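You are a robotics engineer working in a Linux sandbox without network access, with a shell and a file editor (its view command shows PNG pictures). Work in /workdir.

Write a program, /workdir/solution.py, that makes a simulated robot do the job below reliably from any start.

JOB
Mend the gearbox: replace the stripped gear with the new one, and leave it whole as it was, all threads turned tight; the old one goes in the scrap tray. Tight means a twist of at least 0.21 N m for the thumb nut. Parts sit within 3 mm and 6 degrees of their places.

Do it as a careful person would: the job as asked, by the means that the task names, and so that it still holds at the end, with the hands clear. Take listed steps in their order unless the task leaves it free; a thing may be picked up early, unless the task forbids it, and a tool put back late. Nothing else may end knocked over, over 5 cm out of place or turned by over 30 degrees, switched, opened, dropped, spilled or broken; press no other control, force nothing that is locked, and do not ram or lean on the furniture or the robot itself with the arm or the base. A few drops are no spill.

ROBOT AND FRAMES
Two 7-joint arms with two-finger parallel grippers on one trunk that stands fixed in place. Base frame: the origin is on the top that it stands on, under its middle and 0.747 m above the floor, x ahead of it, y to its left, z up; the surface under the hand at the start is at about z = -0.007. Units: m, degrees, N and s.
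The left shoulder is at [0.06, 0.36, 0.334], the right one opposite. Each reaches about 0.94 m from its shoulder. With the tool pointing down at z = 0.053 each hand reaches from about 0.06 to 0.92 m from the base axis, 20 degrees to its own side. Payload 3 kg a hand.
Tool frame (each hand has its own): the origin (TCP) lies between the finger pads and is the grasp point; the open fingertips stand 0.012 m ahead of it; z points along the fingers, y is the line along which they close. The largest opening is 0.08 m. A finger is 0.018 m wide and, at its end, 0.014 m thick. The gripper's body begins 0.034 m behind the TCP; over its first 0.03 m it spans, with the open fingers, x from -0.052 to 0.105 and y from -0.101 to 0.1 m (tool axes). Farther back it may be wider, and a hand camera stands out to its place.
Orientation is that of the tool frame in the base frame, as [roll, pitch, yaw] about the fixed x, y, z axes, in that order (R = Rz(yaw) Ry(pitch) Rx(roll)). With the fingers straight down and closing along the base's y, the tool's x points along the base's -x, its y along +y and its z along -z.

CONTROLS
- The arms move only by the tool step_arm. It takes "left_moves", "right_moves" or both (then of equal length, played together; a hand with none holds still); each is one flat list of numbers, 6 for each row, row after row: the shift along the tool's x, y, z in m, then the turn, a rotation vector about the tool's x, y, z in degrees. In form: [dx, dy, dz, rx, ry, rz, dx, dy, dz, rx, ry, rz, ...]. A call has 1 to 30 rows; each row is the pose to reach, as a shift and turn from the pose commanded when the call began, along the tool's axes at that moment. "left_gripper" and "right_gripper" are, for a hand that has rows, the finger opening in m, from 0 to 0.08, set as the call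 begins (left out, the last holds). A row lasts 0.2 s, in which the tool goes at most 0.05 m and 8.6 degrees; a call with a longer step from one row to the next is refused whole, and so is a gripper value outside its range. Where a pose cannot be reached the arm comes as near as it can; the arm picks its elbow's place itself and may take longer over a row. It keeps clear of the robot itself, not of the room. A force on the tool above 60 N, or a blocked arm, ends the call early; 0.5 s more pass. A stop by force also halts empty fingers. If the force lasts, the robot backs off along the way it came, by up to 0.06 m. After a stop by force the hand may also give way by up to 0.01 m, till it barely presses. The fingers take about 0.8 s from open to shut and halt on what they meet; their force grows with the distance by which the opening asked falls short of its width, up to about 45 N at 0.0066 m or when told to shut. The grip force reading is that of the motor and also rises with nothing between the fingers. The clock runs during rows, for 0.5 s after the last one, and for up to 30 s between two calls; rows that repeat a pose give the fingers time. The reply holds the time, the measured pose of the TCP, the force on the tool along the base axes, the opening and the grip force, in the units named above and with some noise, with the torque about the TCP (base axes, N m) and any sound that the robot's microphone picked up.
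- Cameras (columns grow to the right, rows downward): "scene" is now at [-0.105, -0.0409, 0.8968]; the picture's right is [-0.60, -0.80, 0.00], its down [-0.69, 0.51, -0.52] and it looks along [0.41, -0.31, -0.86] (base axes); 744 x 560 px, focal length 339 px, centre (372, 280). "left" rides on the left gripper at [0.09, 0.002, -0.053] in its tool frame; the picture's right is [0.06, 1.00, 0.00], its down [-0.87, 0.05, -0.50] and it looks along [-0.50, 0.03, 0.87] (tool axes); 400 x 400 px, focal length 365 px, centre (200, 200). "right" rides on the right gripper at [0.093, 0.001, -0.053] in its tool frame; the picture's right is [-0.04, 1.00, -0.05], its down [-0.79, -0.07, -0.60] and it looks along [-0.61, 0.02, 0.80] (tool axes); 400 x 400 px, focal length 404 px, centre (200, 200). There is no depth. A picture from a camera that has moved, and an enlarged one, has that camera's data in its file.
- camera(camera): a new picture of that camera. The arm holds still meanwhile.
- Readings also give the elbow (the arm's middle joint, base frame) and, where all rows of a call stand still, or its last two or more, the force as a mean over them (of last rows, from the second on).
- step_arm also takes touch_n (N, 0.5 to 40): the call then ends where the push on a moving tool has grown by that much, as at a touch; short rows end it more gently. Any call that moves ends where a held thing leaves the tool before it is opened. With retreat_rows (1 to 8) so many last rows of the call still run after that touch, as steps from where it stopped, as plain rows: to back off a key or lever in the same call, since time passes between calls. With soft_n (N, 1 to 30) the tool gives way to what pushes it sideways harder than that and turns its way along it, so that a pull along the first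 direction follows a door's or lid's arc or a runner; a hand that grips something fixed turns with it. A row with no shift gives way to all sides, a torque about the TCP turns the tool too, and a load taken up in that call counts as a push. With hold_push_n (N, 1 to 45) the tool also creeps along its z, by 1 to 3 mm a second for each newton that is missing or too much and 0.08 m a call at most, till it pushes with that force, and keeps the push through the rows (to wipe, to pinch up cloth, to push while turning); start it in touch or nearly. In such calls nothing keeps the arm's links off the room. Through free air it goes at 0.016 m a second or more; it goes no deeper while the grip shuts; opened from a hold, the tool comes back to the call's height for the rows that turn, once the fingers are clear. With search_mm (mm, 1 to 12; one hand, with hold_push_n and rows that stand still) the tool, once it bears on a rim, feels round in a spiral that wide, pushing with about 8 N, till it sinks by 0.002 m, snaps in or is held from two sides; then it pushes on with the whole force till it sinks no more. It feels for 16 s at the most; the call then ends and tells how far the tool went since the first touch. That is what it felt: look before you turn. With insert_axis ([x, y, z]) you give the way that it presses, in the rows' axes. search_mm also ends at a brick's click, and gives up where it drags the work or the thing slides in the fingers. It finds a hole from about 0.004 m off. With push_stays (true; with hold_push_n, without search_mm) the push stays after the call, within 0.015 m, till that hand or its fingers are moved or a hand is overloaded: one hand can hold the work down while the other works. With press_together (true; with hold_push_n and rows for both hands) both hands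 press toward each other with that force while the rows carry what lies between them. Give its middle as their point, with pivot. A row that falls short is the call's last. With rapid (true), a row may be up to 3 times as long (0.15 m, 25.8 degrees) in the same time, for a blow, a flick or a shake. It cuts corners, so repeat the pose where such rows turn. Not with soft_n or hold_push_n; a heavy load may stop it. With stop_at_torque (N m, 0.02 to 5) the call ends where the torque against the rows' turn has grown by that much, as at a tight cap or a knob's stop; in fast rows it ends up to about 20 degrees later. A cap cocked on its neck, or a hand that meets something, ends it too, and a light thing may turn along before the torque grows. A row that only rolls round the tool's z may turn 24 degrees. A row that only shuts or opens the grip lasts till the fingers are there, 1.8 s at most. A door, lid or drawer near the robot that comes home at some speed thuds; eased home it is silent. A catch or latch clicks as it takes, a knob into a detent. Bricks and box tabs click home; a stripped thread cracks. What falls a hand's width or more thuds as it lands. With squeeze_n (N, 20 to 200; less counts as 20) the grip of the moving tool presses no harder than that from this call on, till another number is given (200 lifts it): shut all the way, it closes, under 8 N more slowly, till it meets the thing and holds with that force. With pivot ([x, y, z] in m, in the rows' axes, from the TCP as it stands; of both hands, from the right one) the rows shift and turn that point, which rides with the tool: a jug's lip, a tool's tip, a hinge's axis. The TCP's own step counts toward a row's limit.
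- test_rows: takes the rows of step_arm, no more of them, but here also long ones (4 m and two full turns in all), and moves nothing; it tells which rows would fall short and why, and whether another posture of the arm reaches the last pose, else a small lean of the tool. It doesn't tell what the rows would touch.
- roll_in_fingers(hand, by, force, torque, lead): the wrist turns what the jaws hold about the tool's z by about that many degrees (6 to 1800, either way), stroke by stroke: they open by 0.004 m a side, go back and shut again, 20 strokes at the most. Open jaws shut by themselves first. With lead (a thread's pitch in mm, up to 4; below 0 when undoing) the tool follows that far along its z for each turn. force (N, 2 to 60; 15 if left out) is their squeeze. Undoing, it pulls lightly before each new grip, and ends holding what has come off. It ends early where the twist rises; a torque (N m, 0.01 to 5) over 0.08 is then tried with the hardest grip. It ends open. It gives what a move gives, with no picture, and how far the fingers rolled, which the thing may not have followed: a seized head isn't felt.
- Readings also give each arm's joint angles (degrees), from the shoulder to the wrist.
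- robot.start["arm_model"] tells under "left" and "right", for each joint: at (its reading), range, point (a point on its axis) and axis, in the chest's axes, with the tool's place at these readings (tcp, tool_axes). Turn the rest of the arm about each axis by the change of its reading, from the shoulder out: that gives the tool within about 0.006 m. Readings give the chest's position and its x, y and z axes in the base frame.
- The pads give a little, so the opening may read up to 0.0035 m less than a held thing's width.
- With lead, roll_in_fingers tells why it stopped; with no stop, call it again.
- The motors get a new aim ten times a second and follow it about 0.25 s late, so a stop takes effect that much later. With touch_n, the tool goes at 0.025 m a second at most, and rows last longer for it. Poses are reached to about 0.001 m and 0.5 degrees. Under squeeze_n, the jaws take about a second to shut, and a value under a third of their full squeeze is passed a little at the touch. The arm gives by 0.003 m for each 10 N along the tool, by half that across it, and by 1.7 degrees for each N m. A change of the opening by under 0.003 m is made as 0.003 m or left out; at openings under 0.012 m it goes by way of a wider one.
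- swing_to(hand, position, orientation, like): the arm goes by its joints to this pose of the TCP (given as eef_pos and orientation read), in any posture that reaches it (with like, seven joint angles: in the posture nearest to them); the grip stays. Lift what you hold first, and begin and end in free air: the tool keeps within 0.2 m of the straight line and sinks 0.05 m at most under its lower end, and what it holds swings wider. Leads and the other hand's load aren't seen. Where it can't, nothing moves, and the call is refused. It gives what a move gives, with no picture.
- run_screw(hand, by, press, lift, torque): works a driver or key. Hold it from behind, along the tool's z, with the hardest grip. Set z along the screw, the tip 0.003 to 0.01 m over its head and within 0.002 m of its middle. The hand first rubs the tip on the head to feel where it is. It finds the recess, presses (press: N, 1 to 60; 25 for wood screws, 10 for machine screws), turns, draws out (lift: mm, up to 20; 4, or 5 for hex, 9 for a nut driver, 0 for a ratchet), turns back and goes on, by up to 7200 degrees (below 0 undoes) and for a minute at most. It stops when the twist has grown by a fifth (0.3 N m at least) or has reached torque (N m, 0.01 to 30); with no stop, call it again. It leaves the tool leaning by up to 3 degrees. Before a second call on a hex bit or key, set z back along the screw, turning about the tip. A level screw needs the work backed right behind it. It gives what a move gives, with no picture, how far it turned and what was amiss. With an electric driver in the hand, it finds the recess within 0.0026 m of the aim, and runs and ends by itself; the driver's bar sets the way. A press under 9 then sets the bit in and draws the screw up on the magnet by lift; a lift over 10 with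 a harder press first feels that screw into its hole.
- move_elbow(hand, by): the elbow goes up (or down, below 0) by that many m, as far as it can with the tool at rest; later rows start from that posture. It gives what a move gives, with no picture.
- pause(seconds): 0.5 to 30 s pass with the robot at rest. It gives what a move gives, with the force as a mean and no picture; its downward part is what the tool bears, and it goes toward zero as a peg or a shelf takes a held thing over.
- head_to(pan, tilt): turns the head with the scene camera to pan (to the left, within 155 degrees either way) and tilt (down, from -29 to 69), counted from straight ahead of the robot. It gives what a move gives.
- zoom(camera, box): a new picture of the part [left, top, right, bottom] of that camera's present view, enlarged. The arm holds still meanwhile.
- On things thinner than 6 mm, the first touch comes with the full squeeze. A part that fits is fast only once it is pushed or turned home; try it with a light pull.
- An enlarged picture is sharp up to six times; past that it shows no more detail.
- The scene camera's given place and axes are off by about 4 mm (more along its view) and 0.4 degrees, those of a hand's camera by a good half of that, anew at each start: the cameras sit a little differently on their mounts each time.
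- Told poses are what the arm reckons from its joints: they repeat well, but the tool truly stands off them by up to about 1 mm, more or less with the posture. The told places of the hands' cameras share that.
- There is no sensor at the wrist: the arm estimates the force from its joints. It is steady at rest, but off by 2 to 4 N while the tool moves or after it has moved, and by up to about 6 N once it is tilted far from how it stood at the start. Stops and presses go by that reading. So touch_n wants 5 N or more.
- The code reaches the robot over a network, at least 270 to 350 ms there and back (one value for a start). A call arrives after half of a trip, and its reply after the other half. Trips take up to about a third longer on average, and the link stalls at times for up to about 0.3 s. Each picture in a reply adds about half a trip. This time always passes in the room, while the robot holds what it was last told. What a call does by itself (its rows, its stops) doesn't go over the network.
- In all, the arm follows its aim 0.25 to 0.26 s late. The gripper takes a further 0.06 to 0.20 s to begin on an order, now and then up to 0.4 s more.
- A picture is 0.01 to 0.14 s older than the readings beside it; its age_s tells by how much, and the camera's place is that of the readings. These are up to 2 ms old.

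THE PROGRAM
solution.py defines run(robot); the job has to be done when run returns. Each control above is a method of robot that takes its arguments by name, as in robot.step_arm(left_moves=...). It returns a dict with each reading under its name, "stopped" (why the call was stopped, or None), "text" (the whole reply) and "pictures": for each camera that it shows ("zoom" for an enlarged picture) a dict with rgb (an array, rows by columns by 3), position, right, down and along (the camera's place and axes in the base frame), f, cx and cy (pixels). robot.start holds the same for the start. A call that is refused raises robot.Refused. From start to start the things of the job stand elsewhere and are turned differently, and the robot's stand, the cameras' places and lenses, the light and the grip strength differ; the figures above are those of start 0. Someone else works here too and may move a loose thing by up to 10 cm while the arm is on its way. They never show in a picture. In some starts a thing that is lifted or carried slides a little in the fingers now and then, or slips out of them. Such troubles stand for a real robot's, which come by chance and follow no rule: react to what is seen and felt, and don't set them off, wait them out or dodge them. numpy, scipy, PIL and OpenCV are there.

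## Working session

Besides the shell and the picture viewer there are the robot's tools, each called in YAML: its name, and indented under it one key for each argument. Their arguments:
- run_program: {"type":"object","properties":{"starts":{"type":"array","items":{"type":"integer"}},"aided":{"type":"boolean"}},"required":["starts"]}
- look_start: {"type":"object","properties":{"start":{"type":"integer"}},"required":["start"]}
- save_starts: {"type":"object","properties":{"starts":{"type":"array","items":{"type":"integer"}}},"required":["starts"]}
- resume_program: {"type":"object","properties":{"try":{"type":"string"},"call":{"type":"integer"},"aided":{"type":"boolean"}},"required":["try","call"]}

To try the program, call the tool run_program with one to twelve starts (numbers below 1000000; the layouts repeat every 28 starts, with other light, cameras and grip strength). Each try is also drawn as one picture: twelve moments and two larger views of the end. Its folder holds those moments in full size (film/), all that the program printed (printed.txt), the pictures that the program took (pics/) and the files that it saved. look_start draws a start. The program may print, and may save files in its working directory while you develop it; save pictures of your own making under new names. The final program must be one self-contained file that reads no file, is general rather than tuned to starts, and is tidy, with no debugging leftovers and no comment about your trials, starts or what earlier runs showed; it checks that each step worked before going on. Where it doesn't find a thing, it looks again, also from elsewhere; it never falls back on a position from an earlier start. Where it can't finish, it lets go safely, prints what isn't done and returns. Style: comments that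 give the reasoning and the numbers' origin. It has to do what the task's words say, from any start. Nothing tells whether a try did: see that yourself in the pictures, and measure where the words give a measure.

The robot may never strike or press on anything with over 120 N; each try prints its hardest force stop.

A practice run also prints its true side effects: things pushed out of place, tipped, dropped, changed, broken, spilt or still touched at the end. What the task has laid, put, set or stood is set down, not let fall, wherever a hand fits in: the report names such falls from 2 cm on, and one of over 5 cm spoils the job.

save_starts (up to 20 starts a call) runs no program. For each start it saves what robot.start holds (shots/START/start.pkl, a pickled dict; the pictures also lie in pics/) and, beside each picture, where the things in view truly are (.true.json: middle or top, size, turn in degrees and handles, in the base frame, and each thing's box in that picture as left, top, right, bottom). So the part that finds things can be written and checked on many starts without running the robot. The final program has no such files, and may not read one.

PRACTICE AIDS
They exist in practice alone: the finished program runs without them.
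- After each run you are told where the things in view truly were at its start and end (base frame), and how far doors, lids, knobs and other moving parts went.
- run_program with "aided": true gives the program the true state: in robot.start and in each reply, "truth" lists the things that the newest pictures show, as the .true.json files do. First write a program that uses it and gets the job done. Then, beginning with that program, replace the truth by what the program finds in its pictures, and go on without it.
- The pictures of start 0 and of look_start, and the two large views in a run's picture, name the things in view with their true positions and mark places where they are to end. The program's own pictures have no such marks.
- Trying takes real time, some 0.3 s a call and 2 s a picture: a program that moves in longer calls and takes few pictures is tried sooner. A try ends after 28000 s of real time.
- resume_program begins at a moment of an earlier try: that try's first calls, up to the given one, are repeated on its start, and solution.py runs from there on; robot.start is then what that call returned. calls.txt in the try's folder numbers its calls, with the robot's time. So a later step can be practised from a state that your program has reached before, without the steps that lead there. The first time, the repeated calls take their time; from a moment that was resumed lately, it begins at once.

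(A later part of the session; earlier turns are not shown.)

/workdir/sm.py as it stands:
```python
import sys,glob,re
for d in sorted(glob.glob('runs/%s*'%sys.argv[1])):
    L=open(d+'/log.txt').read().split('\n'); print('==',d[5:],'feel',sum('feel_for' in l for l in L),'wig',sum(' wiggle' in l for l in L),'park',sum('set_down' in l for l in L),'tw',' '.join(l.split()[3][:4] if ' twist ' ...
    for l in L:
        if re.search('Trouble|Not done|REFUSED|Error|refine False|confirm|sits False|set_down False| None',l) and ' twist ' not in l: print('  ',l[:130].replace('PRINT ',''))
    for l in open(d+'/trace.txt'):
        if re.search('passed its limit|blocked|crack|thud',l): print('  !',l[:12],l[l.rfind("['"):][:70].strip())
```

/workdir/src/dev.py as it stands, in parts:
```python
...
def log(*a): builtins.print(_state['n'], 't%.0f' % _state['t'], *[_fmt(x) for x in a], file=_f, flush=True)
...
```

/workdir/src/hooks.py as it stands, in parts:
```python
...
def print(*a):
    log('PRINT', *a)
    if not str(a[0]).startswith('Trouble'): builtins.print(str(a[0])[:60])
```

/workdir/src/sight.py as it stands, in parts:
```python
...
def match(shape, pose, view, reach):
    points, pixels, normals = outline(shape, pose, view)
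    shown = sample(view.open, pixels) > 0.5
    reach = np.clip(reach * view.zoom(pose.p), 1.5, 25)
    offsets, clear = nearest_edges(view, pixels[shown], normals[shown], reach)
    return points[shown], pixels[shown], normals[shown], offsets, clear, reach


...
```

```bash
cd /workdir; python3 sm.py 025 | cut -c1-200 | head -150
```

```text
== 025_start25 feel 0 wig 0 park 5 tw 0.03 0.5 0.63 | 0.32 0.3 | 0.7 | 0.34 0.48 | 0.49 0.58 | 0.5 0.65 |
   345 t741 Trouble in putting the first nut on: the thumb nut slipped out of the fingers
== 025_start34 feel 1 wig 0 park 5 tw 0.26 0.16 | 0.3 0.22 | 0.13 0.24 0.23 0.2 0.24 0.37 0.25 0.29 | 0.13 0.2 0.14 0.35 0.19 0.25 0.3 0.26 0.27 0.14 0.24 0.31 0.12 0.29 0.26 0.14 0.18 0.25 0.16 0.21 
   15 t31 work_place left 0 None
   54 t118 work_place left 0 None
   462 t1046 refine False 0.16 gearbox err[-15.1 13.8 -0.2] yaw14.7 lean0/0
   466 t1055 confirm True 0.58 gearbox err[1.7 -0.5 -0.2] yaw-0.2 lean0/0
   503 t1118 refine False 0.15 gearbox err[3.6 -12.4 -0.2] yaw11.8 lean0/0
   507 t1127 confirm True 0.56 gearbox err[1.3 -0.8 -0.2] yaw0.3 lean0/0
   536 t1177 refine False 0.12 gearbox err[-10.7 25.2 -0.2] yaw16.3 lean0/0
   540 t1186 confirm True 0.59 gearbox err[1.4 -0.6 -0.2] yaw0.4 lean0/0
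   540 t1186 Trouble in tightening the nuts: the thumb nut does not get tight
   619 t1334 refine False 0.12 gearbox err[-2.1 23.4 0.4] yaw18.1 lean0/0
   623 t1343 confirm True 0.62 gearbox err[1.1 -1.3 0.4] yaw0.5 lean0/0
   652 t1394 refine False 0.12 gearbox err[5.1 23.7 0.4] yaw15.5 lean0/0
   656 t1403 confirm True 0.66 gearbox err[1.0 -0.4 0.4] yaw0.1 lean0/0
   656 t1403 Trouble in tightening the nuts: the thumb nut does not get tight
   687 t1454 refine False 0.08 gearbox err[13.1 25.4 0.4] yaw22.0 lean0/0
   691 t1462 confirm True 0.66 gearbox err[0.7 -1.0 0.4] yaw-0.0 lean0/0
   720 t1513 refine False 0.17 gearbox err[12.7 17.0 0.4] yaw13.0 lean0/0
   725 t1523 confirm True 0.59 gearbox err[0.8 -0.2 0.4] yaw0.1 lean0/0
   727 t1525 Trouble in leaving the gearbox in its place, with its nuts tight: the gearbox can't be led back
   733 t1533 refine False 0.13 tray err[35.1 31.0 0.4] yaw18.6 lean0/0
   737 t1539 confirm True 0.57 tray err[2.2 -1.4 0.4] yaw0.3 lean0/0
   739 t1542 refine False 0.11 stripped gear err[36.2 31.3 -0.3] yaw4.6 lean0/0
   743 t1552 confirm False 0.18 stripped gear err[55.8 5.7 21.6] yaw3.6 lean88/0
   747 t1564 confirm False 0.11 stripped gear err[115.6 44.6 21.9] yaw-3.4 lean89/0
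   751 t1574 confirm False 0.35 stripped gear err[67.6 167.4 55.0] yaw-2.9 lean96/0
   755 t1585 confirm True 0.52 stripped gear err[0.8 -0.8 -0.6] yaw0.1 lean0/0
   757 t1589 Trouble in leaving the gearbox in its place, with its nuts tight: the gearbox can't be led back
   767 t1603 Trouble in leaving the gearbox in its place, with its nuts tight: the gearbox can't be led back
   801 t1673 Trouble in leaving the gearbox in its place, with its nuts tight: the gearbox can't be led back
   811 t1687 Trouble in leaving the gearbox in its place, with its nuts tight: the gearbox can't be led back
   821 t1701 Trouble in leaving the gearbox in its place, with its nuts tight: the gearbox can't be led back
   825 t1706 Trouble in putting the gearbox back: the gearbox can't be led back
   835 t1720 Trouble in putting the gearbox back: the gearbox can't be led back
   845 t1734 Trouble in putting the gearbox back: the gearbox can't be led back
   880 t1802 Trouble in putting the gearbox back: the gearbox can't be led back
   890 t1817 Trouble in putting the gearbox back: the gearbox can't be led back
   900 t1831 Trouble in putting the gearbox back: the gearbox can't be led back
   904 t1839 Not done: leaving the gearbox in its place, with its nuts tight
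== 025_start57 feel 1 wig 0 park 4 tw 0.27 0.24 | 0.04 0.29 0.31 | 0.28 0.47 0.53 | 0.25 0.27 0.3 0.6 | 0.2 0.38 0.41 0.41 | 0.61 |
== 025_start66 feel 2 wig 0 park 5 tw 0.44 0.33 | 0.1 0.33 0.38 | 0.45 0.38 | 0.37 0.47 | 0.5 0.5 | 0.49 0.44 |
   394 t834 Trouble in putting the second nut on: the thumb nut slipped out of the fingers
== 025_start70 feel 2 wig 0 park 6 tw 0.04 0.13 0.27 0.47 | 0.03 0.29 0.25 | 0.63 | 0.35 0.57 | 0.67 | 0.56 0.53 |
== 025_start71 feel 1 wig 0 park 4 tw 0.38 0.47 | 0.24 0.24 | 0.39 0.5 | 0.49 0.46 | 0.57 0.85 | 0.47 0.56 |
   147 t315 Trouble in taking the first nut off: the thumb nut slipped out of the fingers
   160 t342 refine False 0.08 thumb nut err[34.2 -41.4 0.5] yaw-0.5 lean0/180
   165 t355 confirm True 0.69 thumb nut err[-0.6 -1.0 0.5] yaw0.4 lean0/180
== 025_start78 feel 1 wig 0 park 5 tw 0.27 0.25 | 0.18 0.38 | 0.3 0.47 0.48 | 0.33 0.35 0.51 | 0.51 0.54 | 0.45 0.46 |
== 025_start81 feel 1 wig 0 park 5 tw -0.0 0.03 0.07 0.43 0.38 | 0.02 0.09 0.52 0.46 | 0.48 0.43 | 0.63 | 0.46 0.79 | 0.58 0.55 |
   24 t52 refine False 0.32 gearbox err[1.1 -7.7 -4.0] yaw-0.0 lean0/0
   28 t60 confirm True 0.43 gearbox err[-1.2 9.6 8.1] yaw-0.2 lean0/0
  ! 261 568.8 st ['stopped in row 16 (right hand): the force on the tool passed its lim
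== 025_start83 feel 0 wig 0 park 5 tw 0.24 0.39 | | |
   214 t473 refine False 0.13 gearbox err[30.0 5.0 0.0] yaw-25.3 lean0/0
   219 t485 confirm True 0.66 gearbox err[-0.5 -0.6 0.0] yaw-0.0 lean0/0
   435 t942 refine False 0.1 gearbox err[-20.8 -135.6 0.1] yaw-146.7 lean0/0
   439 t951 confirm True 0.45 gearbox err[0.6 -0.7 0.1] yaw179.6 lean0/0
   445 t960 height_on_seat sits None 0.2 thumb nut T(thumb nut [0.38,-0.251,0.081] y-28.0 t0)
   445 t960 Trouble in putting the first nut on: the thumb nut is not down on the bridge
   455 t976 height_on_seat sits None 0.18 thumb nut T(thumb nut [0.38,-0.251,0.081] y-28.0 t0)
   468 t1002 refine False 0.19 thumb nut err[60.9 128.2 -75.9] yaw2.6 lean0/0
   472 t1010 confirm False 0.3 thumb nut err[72.0 100.6 -30.5] yaw3.1 lean94/0
   476 t1020 confirm False 0.34 thumb nut err[88.1 135.0 -30.6] yaw2.3 lean86/0
   480 t1031 confirm False 0.35 thumb nut err[227.9 287.9 -62.3] yaw11.1 lean92/0
   484 t1043 confirm False 0.35 thumb nut err[41.9 153.3 -31.1] yaw4.1 lean92/0
   488 t1054 confirm False 0.34 thumb nut err[-10.5 58.6 -30.6] yaw2.5 lean95/0
   492 t1062 confirm False 0.26 thumb nut err[47.8 -13.0 -30.3] yaw-0.1 lean97/0
   493 t1069 Trouble in putting the first nut on: the right arm was stopped in row 23 (right hand): the force on the tool passe
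   501 t1083 height_on_seat sits None 0.22 thumb nut T(thumb nut [0.38,-0.251,0.081] y-28.0 t0)
   515 t1111 refine False 0.18 thumb nut err[60.9 128.0 -75.9] yaw2.6 lean0/0
   519 t1119 confirm False 0.31 thumb nut err[72.1 101.0 -30.9] yaw2.8 lean94/0
   523 t1129 confirm True 0.37 thumb nut err[87.4 131.2 -33.1] yaw2.4 lean95/0
   577 t1239 refine False 0.17 thumb nut err[53.4 136.2 -33.1] yaw-6.6 lean95/0
   581 t1251 confirm False 0.18 thumb nut err[37.6 46.0 -28.2] yaw3.1 lean100/0
   587 t1270 confirm False 0.31 thumb nut err[165.4 284.7 -63.1] yaw1.3 lean92/0
   591 t1282 confirm True 0.37 thumb nut err[-39.6 80.3 -29.6] yaw2.9 lean92/0
   591 t1282 Trouble in putting the first nut on: there is no room to take the thumb nut
   634 t1367 refine False 0.24 thumb nut err[-39.6 80.3 -29.6] yaw2.9 lean92/0
   639 t1380 confirm False 0.15 thumb nut err[-62.0 43.2 -60.9] yaw1.6 lean96/0
   645 t1394 confirm False 0.27 thumb nut err[-7.1 142.9 -30.7] yaw4.1 lean102/0
   651 t1411 confirm False 0.23 thumb nut err[-73.1 144.0 -29.9] yaw-2.5 lean87/0
   655 t1422 confirm False 0.2 thumb nut err[20.4 -3.9 -30.4] yaw-5.5 lean92/0
   659 t1431 confirm False 0.27 thumb nut err[-44.2 28.3 -30.5] yaw2.3 lean92/0
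   667 t1458 confirm False 0.3 thumb nut err[-135.8 472.6 -62.4] yaw-10.9 lean86/0
   678 t1495 confirm False 0.3 thumb nut err[-30.9 -116.3 14.5] yaw7.9 lean90/0
   685 t1514 confirm False 0.26 thumb nut err[33.5 -19.0 -62.8] yaw5.0 lean92/0
   685 t1514 Trouble in putting the first nut on: the thumb nut is nowhere to be seen
   700 t1543 refine False 0.24 thumb nut err[-39.6 80.3 -29.6] yaw2.9 lean92/0
   707 t1558 confirm False 0.33 thumb nut err[-62.5 50.6 -63.1] yaw2.3 lean91/0
   712 t1570 confirm False 0.19 thumb nut err[13.9 141.3 -30.8] yaw-1.4 lean92/0
   716 t1581 confirm True 0.37 thumb nut err[33.9 91.4 -60.2] yaw3.5 lean92/0
   716 t1581 Trouble in putting the first nut on: there is no room to take the thumb nut
   732 t1611 refine False 0.16 thumb nut err[33.9 91.4 -60.2] yaw3.5 lean92/0
   736 t1619 confirm False 0.36 thumb nut err[17.2 89.3 -27.7] yaw2.3 lean88/0
   740 t1632 confirm False 0.2 thumb nut err[8.6 169.4 -62.4] yaw0.1 lean90/0
   744 t1644 confirm False 0.25 thumb nut err[-15.6 155.3 -29.2] yaw8.0 lean87/0
   748 t1654 confirm False 0.3 thumb nut err[-68.8 97.3 -33.7] yaw2.3 lean87/0
   752 t1663 confirm False 0.28 thumb nut err[-25.6 -29.3 -30.1] yaw3.6 lean87/0
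   756 t1674 confirm False 0.35 thumb nut err[29.6 40.2 -30.4] yaw2.5 lean85/0
   766 t1702 confirm True 0.45 thumb nut err[50.9 576.3 -62.6] yaw-5.3 lean94/0
   766 t1702 Trouble in putting the first nut on: there is no room to take the thumb nut
   771 t1714 Trouble in putting the gearbox back: the gearbox can't be led back
   794 t1770 Trouble in putting the gearbox back: the gearbox can't be led back
   817 t1827 Trouble in putting the gearbox back: the gearbox can't be led back
   864 t1934 Trouble in putting the gearbox back: the gearbox can't be led back
   884 t1987 Trouble in putting the gearbox back: the gearbox can't be led back
   904 t2039 Trouble in putting the gearbox back: the gearbox can't be led back
   908 t2045 Not done: putting the first nut on; putting the second nut on; tightening the nuts; leaving the gearbox in its pla
  ! 493 1069.2 s ['stopped in row 23 (right hand): the force on the tool passed its lim
== 025_start86 feel 0 wig 0 park 4 tw 0.6 0.59 | 0.29 0.51 | 0.57 0.8 | 0.56 0.55 | 0.77 | 0.49 0.63 |
   253 t559 refine False 0.16 bridge err[-44.7 75.1 -0.6] yaw0.2 lean0/0
   255 t563 refine False 0.16 bridge err[-44.7 75.1 -0.6] yaw0.2 lean0/0
   259 t572 confirm True 0.77 bridge err[-0.4 -0.6 -0.6] yaw0.2 lean0/0
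== 025_start90 feel 0 wig 0 park 2 tw 
   15 t32 work_place left 0 None
   46 t98 work_place left 0 None
   199 t434 Trouble in taking the second nut off: the thumb nut slipped out of the fingers
   211 t454 refine False 0.24 thumb nut err[-25.2 12.5 0.5] yaw-2.5 lean0/0
   215 t464 confirm True 0.61 thumb nut err[0.9 -0.6 0.5] yaw-1.1 lean0/0
   215 t464 Trouble in taking the second nut off: there is no room to take the thumb nut
   227 t485 Trouble in taking the second nut off: there is no room to take the thumb nut
   270 t570 Trouble in taking the second nut off: there is no room to take the thumb nut
   283 t591 Trouble in taking the second nut off: there is no room to take the thumb nut
   295 t611 Trouble in taking the second nut off: there is no room to take the thumb nut
   321 t663 Not done: taking the second nut off; taking the bridge off; putting the stripped gear in the tray; fitting the new 
  ! 199 434.0 st ['heard: thud, thud', 'stopped in row 9 (left hand): the held thing le
== 025_start97 feel 0 wig 0 park 6 tw 0.37 0.11 0.42 0.36 | 0.31 0.53 | 0.21 0.4 0.32 0.81 | 0.57 0.21 0.6 | 0.78 | 0.58 0.62 |
   60 t138 work_place right 0 None
```

```bash
cd /workdir && cat tr.sh; grep " twist " runs/025_start34/log.txt | cut -c1-110 | head -40; ./tr.sh 025_start34 425 462 40 | cut -c1-220
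```

```text
#!/bin/bash
# tr.sh run from to : trace and log lines
(awk -v a=$2 -v b=$3 '$1>=a && $1<=b && $3!="camera"' runs/$1/trace.txt | sed -E "s/step_arm //; s/'(right|left)_moves'://; s/'(right|left)_gripper'/g/; s/stopped in (row [0-9]+) \([a-z]+ hand\):/\1/; s/the force on the tool changed by as much as was asked/TOUCH/; s/; the commanded pose[^]]*//; s/\.0([],])/\1/g; s/([^0-9])0\.([0-9])/\1.\2/g; s/ \[\]$//" | cut -c1-260;  awk -v a=$2 -v b=$3 '$1>=a && $1<=b' runs/$1/log.txt | cut -c1-170) | sort -s -n -k1,1 | head -${4:-40}
372 t843 twist 0.26 T(thumb nut [0.351,0.167,0.077] y-18.0 t0) -121
375 t849 twist 0.16 T(thumb nut [0.351,0.167,0.077] y-20.0 t0) -122
454 t1032 twist 0.3 T(thumb nut [0.275,0.042,0.077] y-9.0 t0) -135
457 t1037 twist 0.22 T(thumb nut [0.275,0.042,0.077] y-11.0 t0) -137
479 t1079 twist 0.13 T(thumb nut [0.384,0.14,0.077] y-37.0 t0) -140
482 t1084 twist 0.24 T(thumb nut [0.385,0.139,0.077] y-39.0 t0) -141
485 t1089 twist 0.23 T(thumb nut [0.385,0.14,0.077] y-40.0 t0) -142
488 t1094 twist 0.2 T(thumb nut [0.385,0.14,0.077] y-42.0 t0) -143
491 t1099 twist 0.24 T(thumb nut [0.387,0.14,0.077] y-44.0 t0) -145
494 t1104 twist 0.37 T(thumb nut [0.388,0.141,0.077] y-45.0 t0) -146
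497 t1109 twist 0.25 T(thumb nut [0.388,0.142,0.077] y-47.0 t0) -147
500 t1114 twist 0.29 T(thumb nut [0.389,0.141,0.077] y-49.0 t0) -149
512 t1137 twist 0.13 T(thumb nut [0.265,0.065,0.077] y-25.0 t0) -151
515 t1142 twist 0.2 T(thumb nut [0.266,0.064,0.077] y-28.0 t0) -153
518 t1148 twist 0.14 T(thumb nut [0.266,0.063,0.077] y-30.0 t0) -155
521 t1153 twist 0.35 T(thumb nut [0.267,0.062,0.077] y-32.0 t0) -157
524 t1158 twist 0.19 T(thumb nut [0.267,0.061,0.077] y-34.0 t0) -159
527 t1164 twist 0.25 T(thumb nut [0.268,0.06,0.077] y-36.0 t0) -161
530 t1168 twist 0.3 T(thumb nut [0.268,0.059,0.077] y-39.0 t0) -163
533 t1173 twist 0.26 T(thumb nut [0.269,0.058,0.077] y-41.0 t0) -165
613 t1325 twist 0.27 T(thumb nut [0.225,0.055,0.077] y-59.0 t0) 178
616 t1330 twist 0.14 T(thumb nut [0.225,0.054,0.077] y-61.0 t0) 175
628 t1355 twist 0.24 T(thumb nut [0.226,0.054,0.077] y-63.0 t0) 173
631 t1359 twist 0.31 T(thumb nut [0.227,0.053,0.077] y-65.0 t0) 171
634 t1365 twist 0.12 T(thumb nut [0.227,0.052,0.077] y-67.0 t0) 169
637 t1369 twist 0.29 T(thumb nut [0.226,0.052,0.077] y-69.0 t0) 167
640 t1374 twist 0.26 T(thumb nut [0.226,0.052,0.077] y-71.0 t0) 166
643 t1379 twist 0.14 T(thumb nut [0.226,0.051,0.077] y-73.0 t0) 164
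646 t1384 twist 0.18 T(thumb nut [0.226,0.05,0.077] y-76.0 t0) 162
649 t1390 twist 0.25 T(thumb nut [0.226,0.05,0.077] y-78.0 t0) 160
681 t1445 twist 0.16 T(thumb nut [0.227,0.048,0.077] y-98.0 t0) 140
684 t1450 twist 0.21 T(thumb nut [0.228,0.047,0.077] y-101.0 t0) 138
696 t1473 twist 0.35 T(thumb nut [0.229,0.047,0.077] y-103.0 t0) 136
699 t1479 twist 0.23 T(thumb nut [0.229,0.046,0.077] y-104.0 t0) 134
702 t1484 twist 0.23 T(thumb nut [0.229,0.046,0.077] y-106.0 t0) 133
705 t1489 twist 0.27 T(thumb nut [0.229,0.045,0.077] y-108.0 t0) 131
708 t1494 twist 0.2 T(thumb nut [0.228,0.044,0.077] y-110.0 t0) 130
711 t1499 twist 0.23 T(thumb nut [0.229,0.043,0.077] y-112.0 t0) 128
714 t1504 twist 0.33 T(thumb nut [0.229,0.042,0.077] y-113.0 t0) 126
717 t1509 twist 0.26 T(thumb nut [0.228,0.04,0.077] y-115.0 t0) 125
425 955.0 {(10,[-0,0,.0006,-0,0,179.9982]),g:0,'stop_at_torque':.45} [.2747,.0428,.09] [179.9,-.1,-10.7] [-.1,-.4,-.9] [.05,.28,.33] .0276 22.3 [29.8,5.2,24.3,159,-7.6,16.3,-129.4]
426 958.1 {(10,[0,0,0,-0,0,-179.9982]),g:.038} [.2747,.0429,.0896] [-179.8,.1,169.5] [-.2,-1.7,-.1] [.21,.09,.22] .0376 .0 [46.8,4.8,8.5,159.1,-2.2,15.9,46.9]
427 959.2 swing_to {'hand':'left','position':[.275,.043,.09],'like':[55.303,4.723,.569,159.112,.214,15.881,45.18],'orientation':[-179.9,-.1,169.159]} [.2748,.0429,.0896] [-179.8,0,169] [0,-1.3,0] [.17,.13,.22] .0376 .2 [
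428 962.7 {(10,[-0,0,.0006,-0,0,179.9982]),g:0,'stop_at_torque':.45} [.2744,.0427,.0889] [-179.9,0,-10.8] [-.4,-1.4,-.2] [.12,.11,.19] .0277 21.6 [25,5.7,28.7,158.8,-9.9,16.5,-127.7]
429 965.8 {(10,[0,0,0,-0,0,-179.9982]),g:.038} [.2747,.0427,.0895] [-179.8,0,169.7] [-.8,-1.8,-.8] [.24,-.03,.17] .0376 .0 [43.8,4.9,11.4,159,-2.8,16.1,47.5]
430 967.2 swing_to {'hand':'left','position':[.275,.043,.089],'like':[55.133,4.769,.834,159.018,.447,16.07,45.187],'orientation':[-179.9,-.1,169.159]} [.2748,.0425,.0894] [-179.8,0,169.2] [.3,-.6,-1.1] [.08,.11,.13] .037
431 970.7 {(10,[-0,0,.0006,-0,0,179.9982]),g:0,'stop_at_torque':.45} [.2744,.0428,.0887] [-179.9,0,-10.8] [-.7,1.1,1.9] [.19,.05,.11] .0277 21.7 [28.5,5.5,25.4,158.9,-8.8,16.4,-128.6]
432 973.8 {(10,[0,0,0,-0,0,-179.9982]),g:.038} [.2747,.0432,.0882] [-179.8,-.2,169.8] [-.8,-1.3,-.6] [.37,-.03,.11] .0376 .1 [51.6,5,4.1,159,-.1,16,45.5]
433 977.7 {(10,[-0,0,.0006,-0,0,179.9982]),g:0,'stop_at_torque':.45} [.2741,.0426,.0877] [-179.9,-.1,-10.8] [-.7,-1.2,-1] [.09,.04,.24] .0276 22.4 [29.1,5.7,24.8,158.8,-9.2,16.2,-128.1]
434 980.8 {(10,[0,0,0,-0,0,-179.9982]),g:.038} [.2745,.043,.0878] [-179.9,.2,169.8] [-.2,-.4,-1.1] [.01,.08,.27] .0376 .0 [47.8,5.1,7.5,159.2,-2.6,15.6,47.6]
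435 982.0 swing_to {'hand':'left','position':[.275,.043,.088],'like':[56.284,5.031,-.367,159.216,-.007,15.575,45.753],'orientation':[-179.9,-.1,169.159]} [.2744,.0429,.0878] [-179.9,.1,169.3] [-.4,-.5,-1.7] [.01,.07,.3] 
436 983.2 {(2,[0,0,0,0,0,14.9999]),g:.038} [.2746,.043,.0878] [-179.9,.1,154.2] [-.1,-1.1,.9] [.03,.05,.25] .0376 .1 [51.9,5.1,3.7,159.1,-1.1,15.6,30.8]
437 984.6 {(1,[0,0,0,0,0,0]),g:.0} [.2745,.0429,.0878] [-179.9,.2,154.4] [-.3,-1.8,.5] [.06,.05,.23] .0281 21.8 [51.9,5.1,3.7,159.1,-1.1,15.6,31.1]
438 986.3 {(2,[0,0,0,-0,-0,-14.9999]),g:.038} [.2746,.0428,.0877] [-179.7,-.3,169.4] [-1,-1.7,-.4] [.11,.11,.22] .0382 .1 [53,5.1,2.8,159,.6,15.9,44.7]
439 987.8 {(1,[0,0,0,0,0,0]),g:.0} [.2746,.0429,.0876] [-179.8,-.3,169.2] [-.4,-1.4,-.2] [.13,.16,.23] .0277 22.2 [53,5.1,2.8,159,.5,16,44.5]
440 989.3 {(2,[0,0,0,0,-0,-14.9999]),g:.038} [.2746,.0429,.0876] [-179.8,-.3,-175.6] [-.9,-.7,-.1] [.08,.1,.28] .0376 .0 [54.4,5.1,1.5,159,.9,15.8,59.4]
441 990.8 {(1,[0,0,0,0,0,0]),g:.0} [.2747,.0429,.0875] [-179.8,-.3,-175.8] [-.8,-.3,-.4] [.08,.12,.29] .0268 22.5 [54.4,5.1,1.5,159,1,15.8,59.1]
442 992.3 {(2,[0,0,0,-0,0,2.185]),g:.038} [.2747,.0428,.0875] [-179.8,-.3,-178] [-.3,-1.6,-.8] [.17,.15,.27] .0376 .0 [54.1,5.1,1.8,159,.9,15.8,57]
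443 999.4 {(30,[-0,0,.0041,-0,-0,167.9983]),g:0,'stop_at_torque':.3} [.2743,.0421,.0869] [179.6,0,14.2] [-2.9,-1.5,8.3] [.02,-.08,.12] .0264 21.8 [29.6,5.9,24.3,158.9,-8.7,15.5,-103.7]
444 1000.7 {(2,[0,0,0,0,-0,11.9999]),'stop_at_torque':.3} [.2743,.0422,.0869] [179.6,-.2,2] [-2.9,-1.3,9.2] [-.09,.22,.19] .0264 22.2 [27.7,6,26,158.9,-9.6,15.5,-115.2]
445 1004.2 {(10,[-0,0,-.0035,-0,0,-179.9982]),g:.038} [.2748,.0434,.0874] [-179.7,0,-177.5] [.4,-1.3,-.2] [.11,.17,.2] .0384 .0 [47.4,5.2,7.9,159.1,-2.1,15.5,59.8]
446 1005.6 swing_to {'hand':'left','position':[.275,.043,.087],'like':[55.876,5.125,.054,159.112,.55,15.482,57.911],'orientation':[-179.925,-.12,-178.027]} [.2746,.0432,.0872] [-179.7,0,-178] [.9,.1,-.1] [-.07,.21,.25] .
447 1012.8 {(30,[-0,0,.0041,-0,-0,167.9983]),g:0,'stop_at_torque':.3} [.2757,.0427,.0866] [-179.9,-.1,14.3] [.2,3.4,12.3] [.15,.15,.23] .0262 21.7 [34.2,5.8,19.9,158.7,-7.5,16.1,-104.5]
448 1014.1 {(2,[0,0,0,0,-0,11.9999]),'stop_at_torque':.3} [.2757,.0426,.0866] [-179.9,-.1,2] [.1,3.7,12.5] [.08,.28,.28] .0262 22.3 [32.2,5.9,21.7,158.6,-8.4,16.1,-116.2]
449 1017.6 {(10,[-0,0,-.0035,-0,0,-179.9982]),g:.038} [.2747,.0431,.0866] [-179.8,-.3,-177.7] [.1,-1.1,-1] [.15,.13,.28] .0384 .0 [50.9,5.4,4.7,159,-.2,15.7,58.1]
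450 1025.9 {(30,[-0,0,.0041,-0,-0,167.9983]),g:0,'stop_at_torque':.3} [.2752,.0424,.0857] [179.9,-.1,15.7] [-1.2,.7,3.8] [.41,0,.25] .0264 22.1 [29.9,6.2,23.8,158.7,-9.6,15.6,-101.5] ['row 30 the torque grew by the amoun
451 1027.4 {(2,[0,0,-.0004,0,0,0]),g:.038} [.2751,.0424,.0856] [179.9,-.1,16] [-.3,-1.4,-1] [.18,.04,.31] .0384 .0 [29.9,6.2,23.7,158.7,-9.6,15.6,-101.2]
452 1029.4 {(4,[-0,-0,.0035,-.0052,-.0052,3]),g:.0} [.2759,.0414,.0858] [179.8,-.2,13.6] [-1.7,1.3,10.4] [.09,.02,.54] .0264 22.1 [29.6,6.4,24,158.6,-10.2,15.6,-103.2]
453 1031.1 {(1,[0,0,0,0,0,0]),g:.038} [.2758,.0415,.0857] [179.8,-.3,13.4] [-.1,-.5,.3] [.03,.02,.24] .0384 .0 [29.6,6.3,24,158.6,-10.3,15.6,-103.3]
454 1032.3 {(1,[0,0,-.0035,0,0,0])} [.2747,.0425,.086] [179.8,-.2,12.9] [.2,-.2,-.4] [.08,.05,.22] .0384 .0 [29.4,6.1,24.2,158.9,-10,15.5,-103.9]
454 t1032 twist 0.3 T(thumb nut [0.275,0.042,0.077] y-9.0 t0) -135
455 1034.4 {(4,[-0,-0,.0035,-.0052,-.0052,3]),g:.0} [.2759,.0413,.0867] [179.8,-.4,10.7] [.5,-.3,10.6] [.47,-.19,.43] .0264 22.2 [29,6.2,24.5,158.7,-10.4,15.6,-105.8]
456 1036.1 {(1,[0,0,0,0,0,0]),g:.038} [.2758,.0413,.0866] [179.7,-.4,10.6] [.5,-.3,-.5] [.02,.08,.21] .0384 .1 [29.1,6.2,24.5,158.7,-10.6,15.5,-105.7]
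457 1037.3 {(1,[0,0,-.0035,0,0,0])} [.2757,.0425,.0867] [179.8,.1,10.1] [.3,-.2,-.8] [0,.03,.25] .0384 .0 [28.4,6.1,25.2,158.7,-9,15.8,-107.8]
457 t1037 twist 0.22 T(thumb nut [0.275,0.042,0.077] y-11.0 t0) -137
458 1038.7 {(3,[.0001,.0001,-.04,0,0,0])} [.275,.0425,.1263] [179.8,.1,10.1] [-.1,-.5,-1.3] [.08,.21,.26] .0384 .0 [28.1,-2.9,28.6,159.4,3.9,23,-116.9]
459 1042.6 {(15,[.0416,-.0987,-.0579,.1142,.1244,-94.9787]),g:.08} [.2991,.1468,.1837] [-180,.1,104.9] [.3,-1.2,-.1] [.13,.12,.27] .08 .1 [17.9,-27.3,28.9,168.7,21.5,37.5,-48.4]
460 1044.0 swing_to {'hand':'left','position':[.299,.147,.184],'like':[24.06,-26.051,21.452,169.034,15.837,36.424,-44.442],'orientation':[180,.05,104.889]} [.2989,.1468,.1836] [-180,.1,104.8] [.3,-.2,.7] [-.01,.09,.31] .
461 1045.6 swing_to {'hand':'left','position':[.299,.147,.184],'like':[40.736,-24.599,1.134,169.455,.954,35.153,-34.113],'orientation':[180,.05,104.889]} [.2991,.1463,.1836] [-180,.1,104.8] [-.6,-.8,.5] [.1,.05,.26] .08 
462 t1046 refine False 0.16 gearbox err[-15.1 13.8 -0.2] yaw14.7 lean0/0
```

```bash
cd /workdir && ./tr.sh 025_start83 395 436 45 | cut -c1-220; awk '$1>=150 && $1<=220' runs/025_start83/log.txt | cut -c1-130 | head -40
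```

```text
395 822.6 {(10,[0,0,0,-0,0,-179.9982]),g:.037} [.3792,-.2515,.0936] [-180,-.1,-25.7] [-.5,1.9,-.5] [-.23,-.02,-.02] .0373 .0 [17.1,-1.6,1.7,167.2,0,14.3,-135.4]
396 825.6 {(10,[-0,0,.0006,0,-0,179.9982]),g:0,'stop_at_torque':.45} [.3792,-.2513,.0929] [-179.9,-.1,153.8] [-.1,1,-1.2] [-.07,-.05,.03] .0264 35.2 [10.3,-1.4,8.8,167.1,.8,14.5,44.5]
397 828.7 {(10,[0,0,0,-0,0,-179.9982]),g:.037} [.379,-.2511,.093] [-180,-.1,-25.8] [-.8,-.4,.5] [.19,.02,.05] .0373 .1 [16.6,-1.5,2.3,167.2,-.1,14.2,-135.2]
398 831.8 {(10,[-0,0,.0006,-0,0,179.9982]),g:0,'stop_at_torque':.45} [.3788,-.2512,.0925] [-180,-.1,153.7] [-.9,.4,-.1] [-.04,-.05,.05] .0264 35.2 [10.2,-1.4,8.9,167.1,1,14.3,44.4]
399 834.9 {(10,[0,0,0,-0,0,-179.9982]),g:.037} [.3789,-.2509,.0926] [-180,-.1,-26] [-.2,.1,-.1] [.02,.02,.06] .0373 .0 [16.1,-1.4,2.9,167.2,0,14.1,-135.1]
400 836.1 {(2,[0,0,0,-0,-0,14.9999]),g:.037} [.3789,-.2518,.0925] [-180,-.1,-41.6] [.5,1.2,-1.1] [0,.02,.17] .0373 .1 [15.4,-1.4,3.4,167.2,0,14.1,-119.6]
401 837.5 {(1,[0,0,0,0,0,0]),g:.0} [.379,-.2515,.0925] [180,-.1,-41.3] [.4,1.3,-.9] [-.05,.01,.16] .0271 35.0 [15.5,-1.4,3.4,167.2,0,14.1,-119.8]
402 839.0 {(2,[0,0,0,0,0,-14.9999]),g:.037} [.379,-.2515,.0924] [-180,-.1,-25.9] [0,.6,-1.4] [.02,.11,.09] .0373 .0 [16,-1.3,2.9,167.2,.1,14,-135.4]
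403 840.2 {(1,[0,0,0,0,0,0]),g:.0} [.379,-.2515,.0924] [180,-.1,-26.1] [.1,.5,-1.5] [.02,.13,.11] .0261 34.9 [16,-1.3,2.9,167.2,0,14.1,-135.1]
404 841.7 {(2,[0,0,0,0,0,-14.9999]),g:.037} [.3791,-.2516,.0925] [-180,-.1,-11] [.2,.7,.1] [-.04,.06,.23] .0373 .1 [16.5,-1.3,2.4,167.2,.1,14,-150.3]
405 843.0 {(1,[0,0,0,0,0,0]),g:.0} [.3792,-.2516,.0925] [-180,-.1,-11] [.2,.7,.1] [-.02,.06,.16] .0261 35.1 [16.4,-1.3,2.4,167.2,.1,14,-150.3]
406 844.4 {(2,[0,0,0,-0,-0,7.4999]),g:.037} [.3792,-.2516,.0924] [-180,-.1,-18.7] [1.1,.2,.5] [.13,.19,.07] .037 .0 [16.2,-1.3,2.7,167.2,0,14,-142.5]
407 851.6 {(30,[-0,-0,.0041,0,-0,167.9983]),g:0,'stop_at_torque':.3} [.3797,-.2509,.0929] [-179.9,-.1,173.7] [1.2,3.7,9.5] [-.19,.23,-.02] .0254 34.7 [13.7,-1.2,5.3,167,.3,14.4,25.1]
408 852.9 {(2,[0,0,0,0,0,11.9999]),'stop_at_torque':.3} [.3797,-.2507,.0929] [-179.9,0,161.6] [-.7,3.5,8.6] [0,.18,0] .0254 34.9 [13.6,-1.2,5.5,167,.3,14.4,37.1]
409 856.4 {(10,[-0,-0,-.0035,0,-0,-179.9982]),g:.037} [.3788,-.2512,.0922] [180,-.1,-18.3] [-1.1,1.5,-.9] [-.12,-.12,.08] .0373 .1 [18.6,-1.3,.2,167.2,-.1,13.9,-142.7]
410 863.4 {(30,[-0,-0,.0041,0,-0,167.9983]),g:0,'stop_at_torque':.3} [.3805,-.2516,.0919] [-179.8,.2,173.3] [-.3,-.2,10] [-.09,.1,.11] .0254 35.4 [16.5,-1,2.1,167,-1.1,13.8,26.3]
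411 864.6 {(2,[0,0,0,0,0,11.9999]),'stop_at_torque':.3} [.3804,-.2518,.0918] [-179.9,.3,161.4] [-.3,-1.3,9.6] [-.02,.19,-.09] .0254 34.9 [16.4,-.9,2.2,167,-.8,13.8,38]
412 868.0 {(10,[-0,-0,-.0035,0,-0,-179.9982]),g:.037} [.3788,-.2514,.0913] [-180,0,-18.4] [.5,1.2,-2.2] [.04,-.02,.08] .0373 .0 [20.4,-1,-1.5,167.2,.1,13.9,-143]
413 875.3 {(30,[-0,-0,.0041,0,-0,167.9983]),g:0,'stop_at_torque':.3} [.3798,-.2514,.0907] [180,0,173.2] [.7,.2,7.4] [-.18,.13,.01] .0254 35.7 [18.5,-.7,.2,167,-.2,13.8,25.7]
414 876.5 {(2,[0,0,0,0,0,11.9999]),'stop_at_torque':.3} [.3798,-.2515,.0907] [180,0,161.3] [1.3,-1.5,7.2] [0,.26,.2] .0254 35.0 [18.4,-.7,.3,167,-.2,13.8,37.6]
415 880.1 {(10,[-0,-0,-.0035,0,-0,-179.9982]),g:.037} [.3789,-.2514,.0907] [-179.9,-.1,-18.3] [-.7,1.2,-.4] [0,-.06,.13] .0373 .0 [21.4,-.9,-2.6,167.2,-.1,13.5,-142.8]
416 887.4 {(30,[-0,-0,.0041,0,-0,167.9983]),g:0,'stop_at_torque':.3} [.3801,-.2515,.0905] [-179.9,-.1,173.4] [1.8,.6,6.7] [-.25,.29,-.04] .0254 35.5 [20.2,-.6,-1.5,166.8,-.4,13.9,25.6]
417 888.7 {(2,[0,0,0,0,0,11.9999]),'stop_at_torque':.3} [.3801,-.2516,.0904] [-179.9,-.1,161.4] [2.3,.2,7.8] [-.18,.34,.19] .0254 34.6 [20.1,-.6,-1.4,166.8,-.2,13.9,37.4]
418 892.4 {(10,[-0,-0,-.0035,0,-0,-179.9982]),g:.037} [.3791,-.2519,.0904] [-179.9,.1,-18.2] [1.4,-.3,-1.3] [0,.15,-.05] .0373 .1 [22.1,-.8,-3.4,167.1,.4,13.7,-143.5]
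419 902.4 {(30,[-0,-0,.0041,0,-0,167.9983]),g:0,'stop_at_torque':.3} [.3802,-.2515,.0898] [-179.9,.1,173.5] [2.6,-.2,9.7] [-.04,.3,.1] .0254 34.8 [21.6,-.5,-3,167,-.7,13.5,25.8]
420 903.6 {(2,[0,0,0,0,0,11.9999]),'stop_at_torque':.3} [.3802,-.2516,.0898] [-179.9,.1,161.3] [.6,-.1,8] [-.06,.09,.17] .0254 35.1 [21.5,-.5,-2.9,166.9,-.8,13.5,38]
421 907.1 {(10,[-0,-0,-.0035,0,-0,-179.9982]),g:.037} [.3788,-.2513,.0897] [-180,-.1,-18.5] [1.7,1.1,.5] [.17,.15,.05] .0373 .0 [22.6,-.6,-3.9,167.2,-.4,13.3,-142.4]
422 915.7 {(30,[-0,-0,.0035,0,-0,167.9983]),g:0,'stop_at_torque':.3} [.3797,-.251,.0893] [-179.8,.2,173.8] [.6,2.2,10.4] [-.27,.06,.34] .0254 35.0 [22,-.3,-3.3,167,-1.3,13.2,26.1]
423 916.9 {(2,[0,0,0,0,0,11.9999]),'stop_at_torque':.3} [.3797,-.2511,.0893] [-179.9,.3,161.4] [-1.5,.8,9.5] [-.28,.31,.17] .0254 35.0 [21.9,-.3,-3.3,167.1,-1.3,13.1,38.5]
424 920.9 {(10,[-0,-0,-.0035,-0,-0,-179.9982]),g:.037} [.3785,-.2513,.09] [-179.9,.1,-18.3] [-.7,.8,-.3] [-.04,-.08,.05] .0373 .1 [23.5,-.7,-4.6,167.1,.2,13.6,-143.1]
425 926.7 {(30,[-0,-0,.0035,0,-0,167.9983]),g:0,'stop_at_torque':.3} [.3787,-.2516,.0894] [-179.9,0,-136.7] [-.8,-.1,.3] [-.09,.11,.13] .0254 34.6 [22.5,-.5,-3.8,167.2,-.4,13.3,-24.1] ['row 24 the torque grew by the amou
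426 928.2 {(2,[-0,-0,-.0005,0,0,0]),g:.037} [.3797,-.2514,.0891] [-179.9,0,-136.8] [.2,-.7,-.8] [.02,.11,.04] .0373 .0 [22.5,-.4,-3.8,167,-.5,13.3,-24]
427 930.2 {(4,[0,0,.0035,-0,.0052,3]),g:.0} [.3801,-.2508,.0901] [-179.8,.2,-139.3] [-.2,-3.4,10.6] [-.18,-.01,.19] .0254 34.7 [22.5,-.6,-3.7,167.1,-.5,13.3,-21.5]
428 931.8 {(1,[0,0,0,0,0,0]),g:.037} [.3798,-.2509,.09] [-179.8,.3,-139.4] [0,-1.4,-1.2] [.12,-.04,-.05] .0373 .1 [22.5,-.6,-3.7,167.1,-.5,13.2,-21.3]
429 932.8 {(1,[-0,-0,-.0035,0,0,0])} [.3799,-.2509,.09] [-179.8,.3,-139.9] [-.4,-1.2,-.8] [.08,-.1,-.17] .0373 .0 [22.5,-.6,-3.7,167.1,-.5,13.2,-20.8]
429 t933 twist 0.24 T(thumb nut [0.38,-0.251,0.081] y-26.0 t0) 67
430 934.8 {(4,[0,0,.0035,-0,.0052,3]),g:.0} [.3802,-.2507,.0899] [-179.8,.5,-142.1] [-1.5,0,9.7] [-.21,-.1,.36] .0254 34.9 [22.5,-.5,-3.7,167.2,-.4,12.8,-18.8]
431 936.9 {(1,[0,0,0,0,0,0]),g:.037} [.3801,-.2507,.0899] [-179.8,.5,-142.1] [-.6,-1.3,-.5] [.12,-.12,-.03] .0373 .1 [22.5,-.6,-3.7,167.2,-.4,12.7,-18.8]
432 937.9 {(1,[-0,-0,-.0035,0,0,0])} [.3793,-.2506,.09] [-179.8,.6,-142.6] [-.8,-.8,-.2] [.19,-.07,-.03] .0373 .1 [22.5,-.7,-3.6,167.4,-.4,12.7,-18.1]
432 t938 twist 0.39 T(thumb nut [0.38,-0.251,0.081] y-28.0 t0) 65
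433 939.3 {(3,[-0,-.0001,-.04,0,0,0])} [.3792,-.2513,.1299] [-179.6,0,-142.6] [.2,.8,-1] [0,.12,.04] .0373 .1 [21.7,-10.3,-3.3,167.6,-2.5,22.6,-16.7]
434 941.5 {(7,[.0545,-.0726,-.0652,-.2487,-.0312,-14.3253]),g:.08} [.3789,-.3423,.195] [-179.9,.1,-128.5] [.7,.5,-2.4] [-.11,.11,-.08] .0799 .1 [14.3,-27.8,-13.5,168.9,-10,38.5,-41.3]
435 t942 refine False 0.1 gearbox err[-20.8 -135.6 0.1] yaw-146.7 lean0/0
436 944.7 {(9,[-.0517,-.0331,-.0166,-9.8229,23.7656,44.1785]),g:.08} [.4377,-.3218,.2113] [-179.9,-24.9,-173.4] [-1.4,-.7,-3.1] [.11,0,.04] .0799 .1 [10.8,-3.9,-4.9,139.9,-.7,68.9,-.2]
153 t329 comes_up True 3 [0.2,0.9,-1.2]
154 t329 take_hold  see_hold 0.79 thumb nut err[-0.2 0.1 1.1] yaw14.5 lean0/0
156 t331 follow_slide  see_hold [-0,0,-0.2] thumb nut err[0.1 -0.1 0.5] yaw14.5 lean0/0
161 t342 set_down True [0.385,-0.14,0.0141] 0 0
163 t347 refine True 0.51 gearbox err[-0.0 -0.0 0.0] yaw-0.3 lean0/0
183 t394 comes_up False 0.4 [0.1,1.6,-8.1]
186 t404 comes_up False 1.6 [-1.7,0.6,-11]
189 t412 comes_up False 1.1 [-0.7,1.6,-8.4]
192 t421 comes_up False 0.7 [-1.5,0.8,-9.9]
195 t430 comes_up False 0.5 [-0.7,1.3,-8.2]
198 t438 comes_up False 0.4 [0.7,1.7,-7.9]
201 t446 comes_up False 1.4 [-0.3,1.3,-4.7]
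204 t455 comes_up True 2.9 [-1.2,1.4,-1.4]
205 t455 take_hold  see_hold 0.78 thumb nut err[0.3 -1.0 0.3] yaw-1.3 lean0/0
207 t456 follow_slide  see_hold [0,-0,0] thumb nut err[0.4 -1.0 1.0] yaw-1.3 lean0/0
212 t468 set_down True [0.415,-0.5,0.0143] 0 0
214 t473 refine False 0.13 gearbox err[30.0 5.0 0.0] yaw-25.3 lean0/0
217 t477 seek 0.6999 gearbox err[-0.4 -0.2 0.0] yaw0.2 lean0/0
219 t485 refine True 0.66 gearbox err[-0.5 -0.6 0.0] yaw-0.0 lean0/0
219 t485 confirm True 0.66 gearbox err[-0.5 -0.6 0.0] yaw-0.0 lean0/0
```

```bash
cd /workdir && cat > wt.py <<'E'
import sys,glob,re,ast,numpy as np
def parse(l):
    m=re.match(r"(\d+) (\S+) (\w+) (\{.*?\}) (\S+) (\S+) (\S+) (\S+) (\S+) (\S+) (\S+) (.*)",l)
    if not m or m[3]!='step_arm': return None
    k=ast.literal_eval(m[4]); mv=[v for a,v in k.items() if 'moves' in a][0]
    return dict(n=int(m[1]),k=k,rows=mv[0],last=mv[1],p=eval(m[5]),o=eval(m[6]),F=eval(m[7]),T=eval(m[8]),op=float(m[9]),g=float(m[10]),x=m[12])
if __name__=='__main__':
  for d in sorted(glob.glob('runs/%s*'%sys.argv[1])):
    L=[x for x in map(parse,open(d+'/trace.txt')) if x]
    o=[]
    for a,b in zip(L,L[1:]):
        if a['rows']in(3,4) and abs(np.linalg.norm(a['last'][:3])-.006)<.0008 and a['last'][2]<0 and a['g']>10 and len(a['k'])==1: o.append('%.0f/%.0f,%.1f'%(-a['F'][2],-b['F'][2],np.hypot(*b['F'][:2])))
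    tw=[float(l.split()[3]) for l in open(d+'/log.txt') if ' twist ' in l]
    print(d[5:],'grip',np.median([x['g'] for x in L if x['g']>10]),'tw',np.round(np.mean(tw[-6:]),2) if tw else '',*o[:6])
E
python3 wt.py 025; python3 wt.py 019
```

```text
025_start25 grip 52.0 tw 0.51 16/14,1.6 16/15,1.1 14/15,2.5 16/14,1.8 15/15,2.0
025_start34 grip 22.0 tw 0.25 11/8,1.2 11/9,0.2
025_start57 grip 49.9 tw 0.44 18/19,3.8 13/14,3.3 18/16,3.3 13/-0,7.0 16/17,3.9 14/17,4.1
025_start66 grip 34.0 tw 0.46 12/14,7.1 14/5,13.8 13/14,4.6 12/12,1.7 14/15,5.6
025_start70 grip 67.0 tw 0.55 13/15,4.9 15/20,4.7 14/18,6.8 15/17,2.6
025_start71 grip 41.0 tw 0.57 14/11,2.9 14/11,2.9 11/11,1.6
025_start78 grip 67.0 tw 0.47 16/16,1.8 12/13,0.8 14/13,3.7 15/12,3.1 11/13,3.2 15/15,2.1
025_start81 grip 58.0 tw 0.57 16/15,2.6 16/16,3.0 14/14,0.7 13/-2,10.2 13/14,3.0 14/12,1.5
025_start83 grip 35.0 tw 0.32 9/10,2.1 10/8,1.0 8/11,0.6 8/7,2.4 10/10,2.7
025_start86 grip 56.0 tw 0.63 13/16,2.7 14/13,5.5 14/16,3.0 12/15,3.6
025_start90 grip 43.0 tw  12/6,4.2 10/10,3.3 11/10,2.3
025_start97 grip 42.0 tw 0.56 14/12,2.2 16/13,2.2 15/14,5.6 12/15,1.9
019_start34 grip nan tw 
019_start4 grip 30.0 tw 0.44
019_start57 grip nan tw 
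019_start59 grip 68.0 tw 0.4 8/8,2.7 9/8,1.2 9/10,3.5 9/5,6.4 10/9,2.7
019_start66 grip 34.0 tw  11/11,7.3 15/4,13.9
019_start69 grip 65.0 tw 0.37 14/15,6.6 13/17,4.9 15/15,4.2
019_start70 grip 67.0 tw 0.44 15/17,5.6 14/17,2.6 12/18,6.4 20/18,2.8 17/17,4.8 16/16,1.8
019_start71 grip 41.0 tw 0.5 14/12,1.0 14/14,4.6 9/13,1.5
019_start73 grip 60.0 tw 0.41 12/10,1.0 11/12,3.3 12/11,3.2 12/13,6.1 10/10,2.8 13/13,3.9
019_start75 grip 51.0 tw 0.35 18/18,3.8 14/16,1.9 14/16,3.9
019_start78 grip 67.0 tw 0.32 13/13,1.1 14/14,3.6
019_start80 grip 66.1 tw 0.37 9/7,0.9 9/7,5.5 8/7,3.9 8/3,4.6 7/7,4.1 9/8,2.7
numpy/_core/fromnumeric.py:3860: RuntimeWarning: Mean of empty slice.
  return _methods._mean(a, axis=axis, dtype=dtype,
numpy/_core/_methods.py:144: RuntimeWarning: invalid value encountered in scalar divide
  ret = ret.dtype.type(ret / rcount)
```

```bash
cd /workdir && ./tr.sh 025_start34 473 479 12 | cut -c1-220; cat e9.py | head -40; cat runs/025_start34/calls.txt | sed -n 474,478p | cut -c1-150
```

```text
473 t1065 height_on_seat sits 0.0006 0.78 thumb nut T(thumb nut [0.275,0.042,0.077] y-11.0 t0)
474 1069.4 {(15,[.0547,.1494,.0532,30.1505,-31.9778,-82.4513]),g:.04} [.3841,.1403,.1195] [-179.9,-.3,-149.3] [-.4,-1.5,-.5] [.25,-.1,.23] .0399 .1 [44.9,-.3,-10.8,157.9,.8,22.4,64]
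475 1070.9 swing_to {'hand':'left','position':[.384,.14,.12],'like':[33.604,-.292,.53,157.898,.956,22.401,63.89],'orientation':[-179.95,-.15,-149.414]} [.3841,.1401,.1194] [-179.9,-.4,-149.4] [-.4,-1.8,-.4] [.28,-.1,.25]
476 1073.8 {(10,[-.0003,0,.0346,0,0,0]),'touch_n':9} [.3847,.1402,.0856] [-179.9,-.3,-149.4] [0,-1.1,-.2] [.08,.19,.21] .0399 .1 [44.5,6.7,-9.4,157.2,5.2,16.3,60.7]
477 1075.9 {(4,[-0,0,.0035,-.0065,.0022,2.5]),g:.0} [.3848,.1396,.0844] [-179.8,-.3,-151.5] [-.3,-1,8.1] [.4,.18,.29] .0266 21.9 [44.2,6.9,-9,157.2,5.3,16,58.6]
478 1077.6 {(1,[0,0,0,0,0,0]),g:.038} [.3848,.1396,.0844] [-179.8,-.3,-151.5] [-.2,.5,.9] [.05,.17,.16] .0376 .0 [44.2,6.9,-9,157.2,5.2,15.9,58.7]
479 1078.6 {(1,[0,-0,-.0035,0,0,0])} [.3851,.1407,.0857] [-179.7,-.3,-151.9] [0,-.3,-.6] [.05,.13,.11] .0376 .1 [44,6.7,-9.1,157.3,5.1,16,58.2]
479 t1079 twist 0.13 T(thumb nut [0.384,0.14,0.077] y-37.0 t0) -140
def run(robot):
    M=Mender(robot); M.survey(); box,arm=M.box,M.arm; M.find(box)
    for i,(x,z,d,roll,tilts) in enumerate(((0,.06,.23,-120,(0,20)),(-.076,.085,.13,-120,(0,20)),(.076,.085,.13,-90,(0,20)),(0,.06,.33,-60,(35,45)),(0,.06,.17,-60,(35,45)),(0,.06,.23,0,(45,55)),(-.07,.08,.14,0,(45,55)),(.07,.08,.14,0,(45,55)),
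        (.08,.06,.3,60,(35,45)),(-.08,.06,.3,60,(35,45)),(0,.06,.23,60,(0,20)),(-.076,.085,.13,90,(0,20)),(.076,.085,.13,90,(0,20)),(0,.06,.33,150,(0,)))):
        p=box.pose.on(x,z).p; _state['tag']='cal%d'%i
        try: M.look_at(p,d,[arm.heading_for(p,roll*arm.sense)],tilts)
        except Trouble as e: log(i,e)
    p=M.new_gear.pose.on(0,.015).p
    for d,roll,tilts in ((.13,-90,(0,20)),(.16,0,(0,20,35)),(.16,0,(50,)),(.13,90,(0,20)),(.25,60,(30,))):
        _state['tag']='gear'
        try: M.look_at(p,d,[arm.heading_for(p,roll*arm.sense)],tilts)
        except Trouble as e: log(e)
    arm.tuck(15*arm.inward)
474 1069.4 s step_arm
475 1070.9 s swing_to
476 1073.8 s step_arm
477 1075.9 s step_arm
478 1077.6 s step_arm
```

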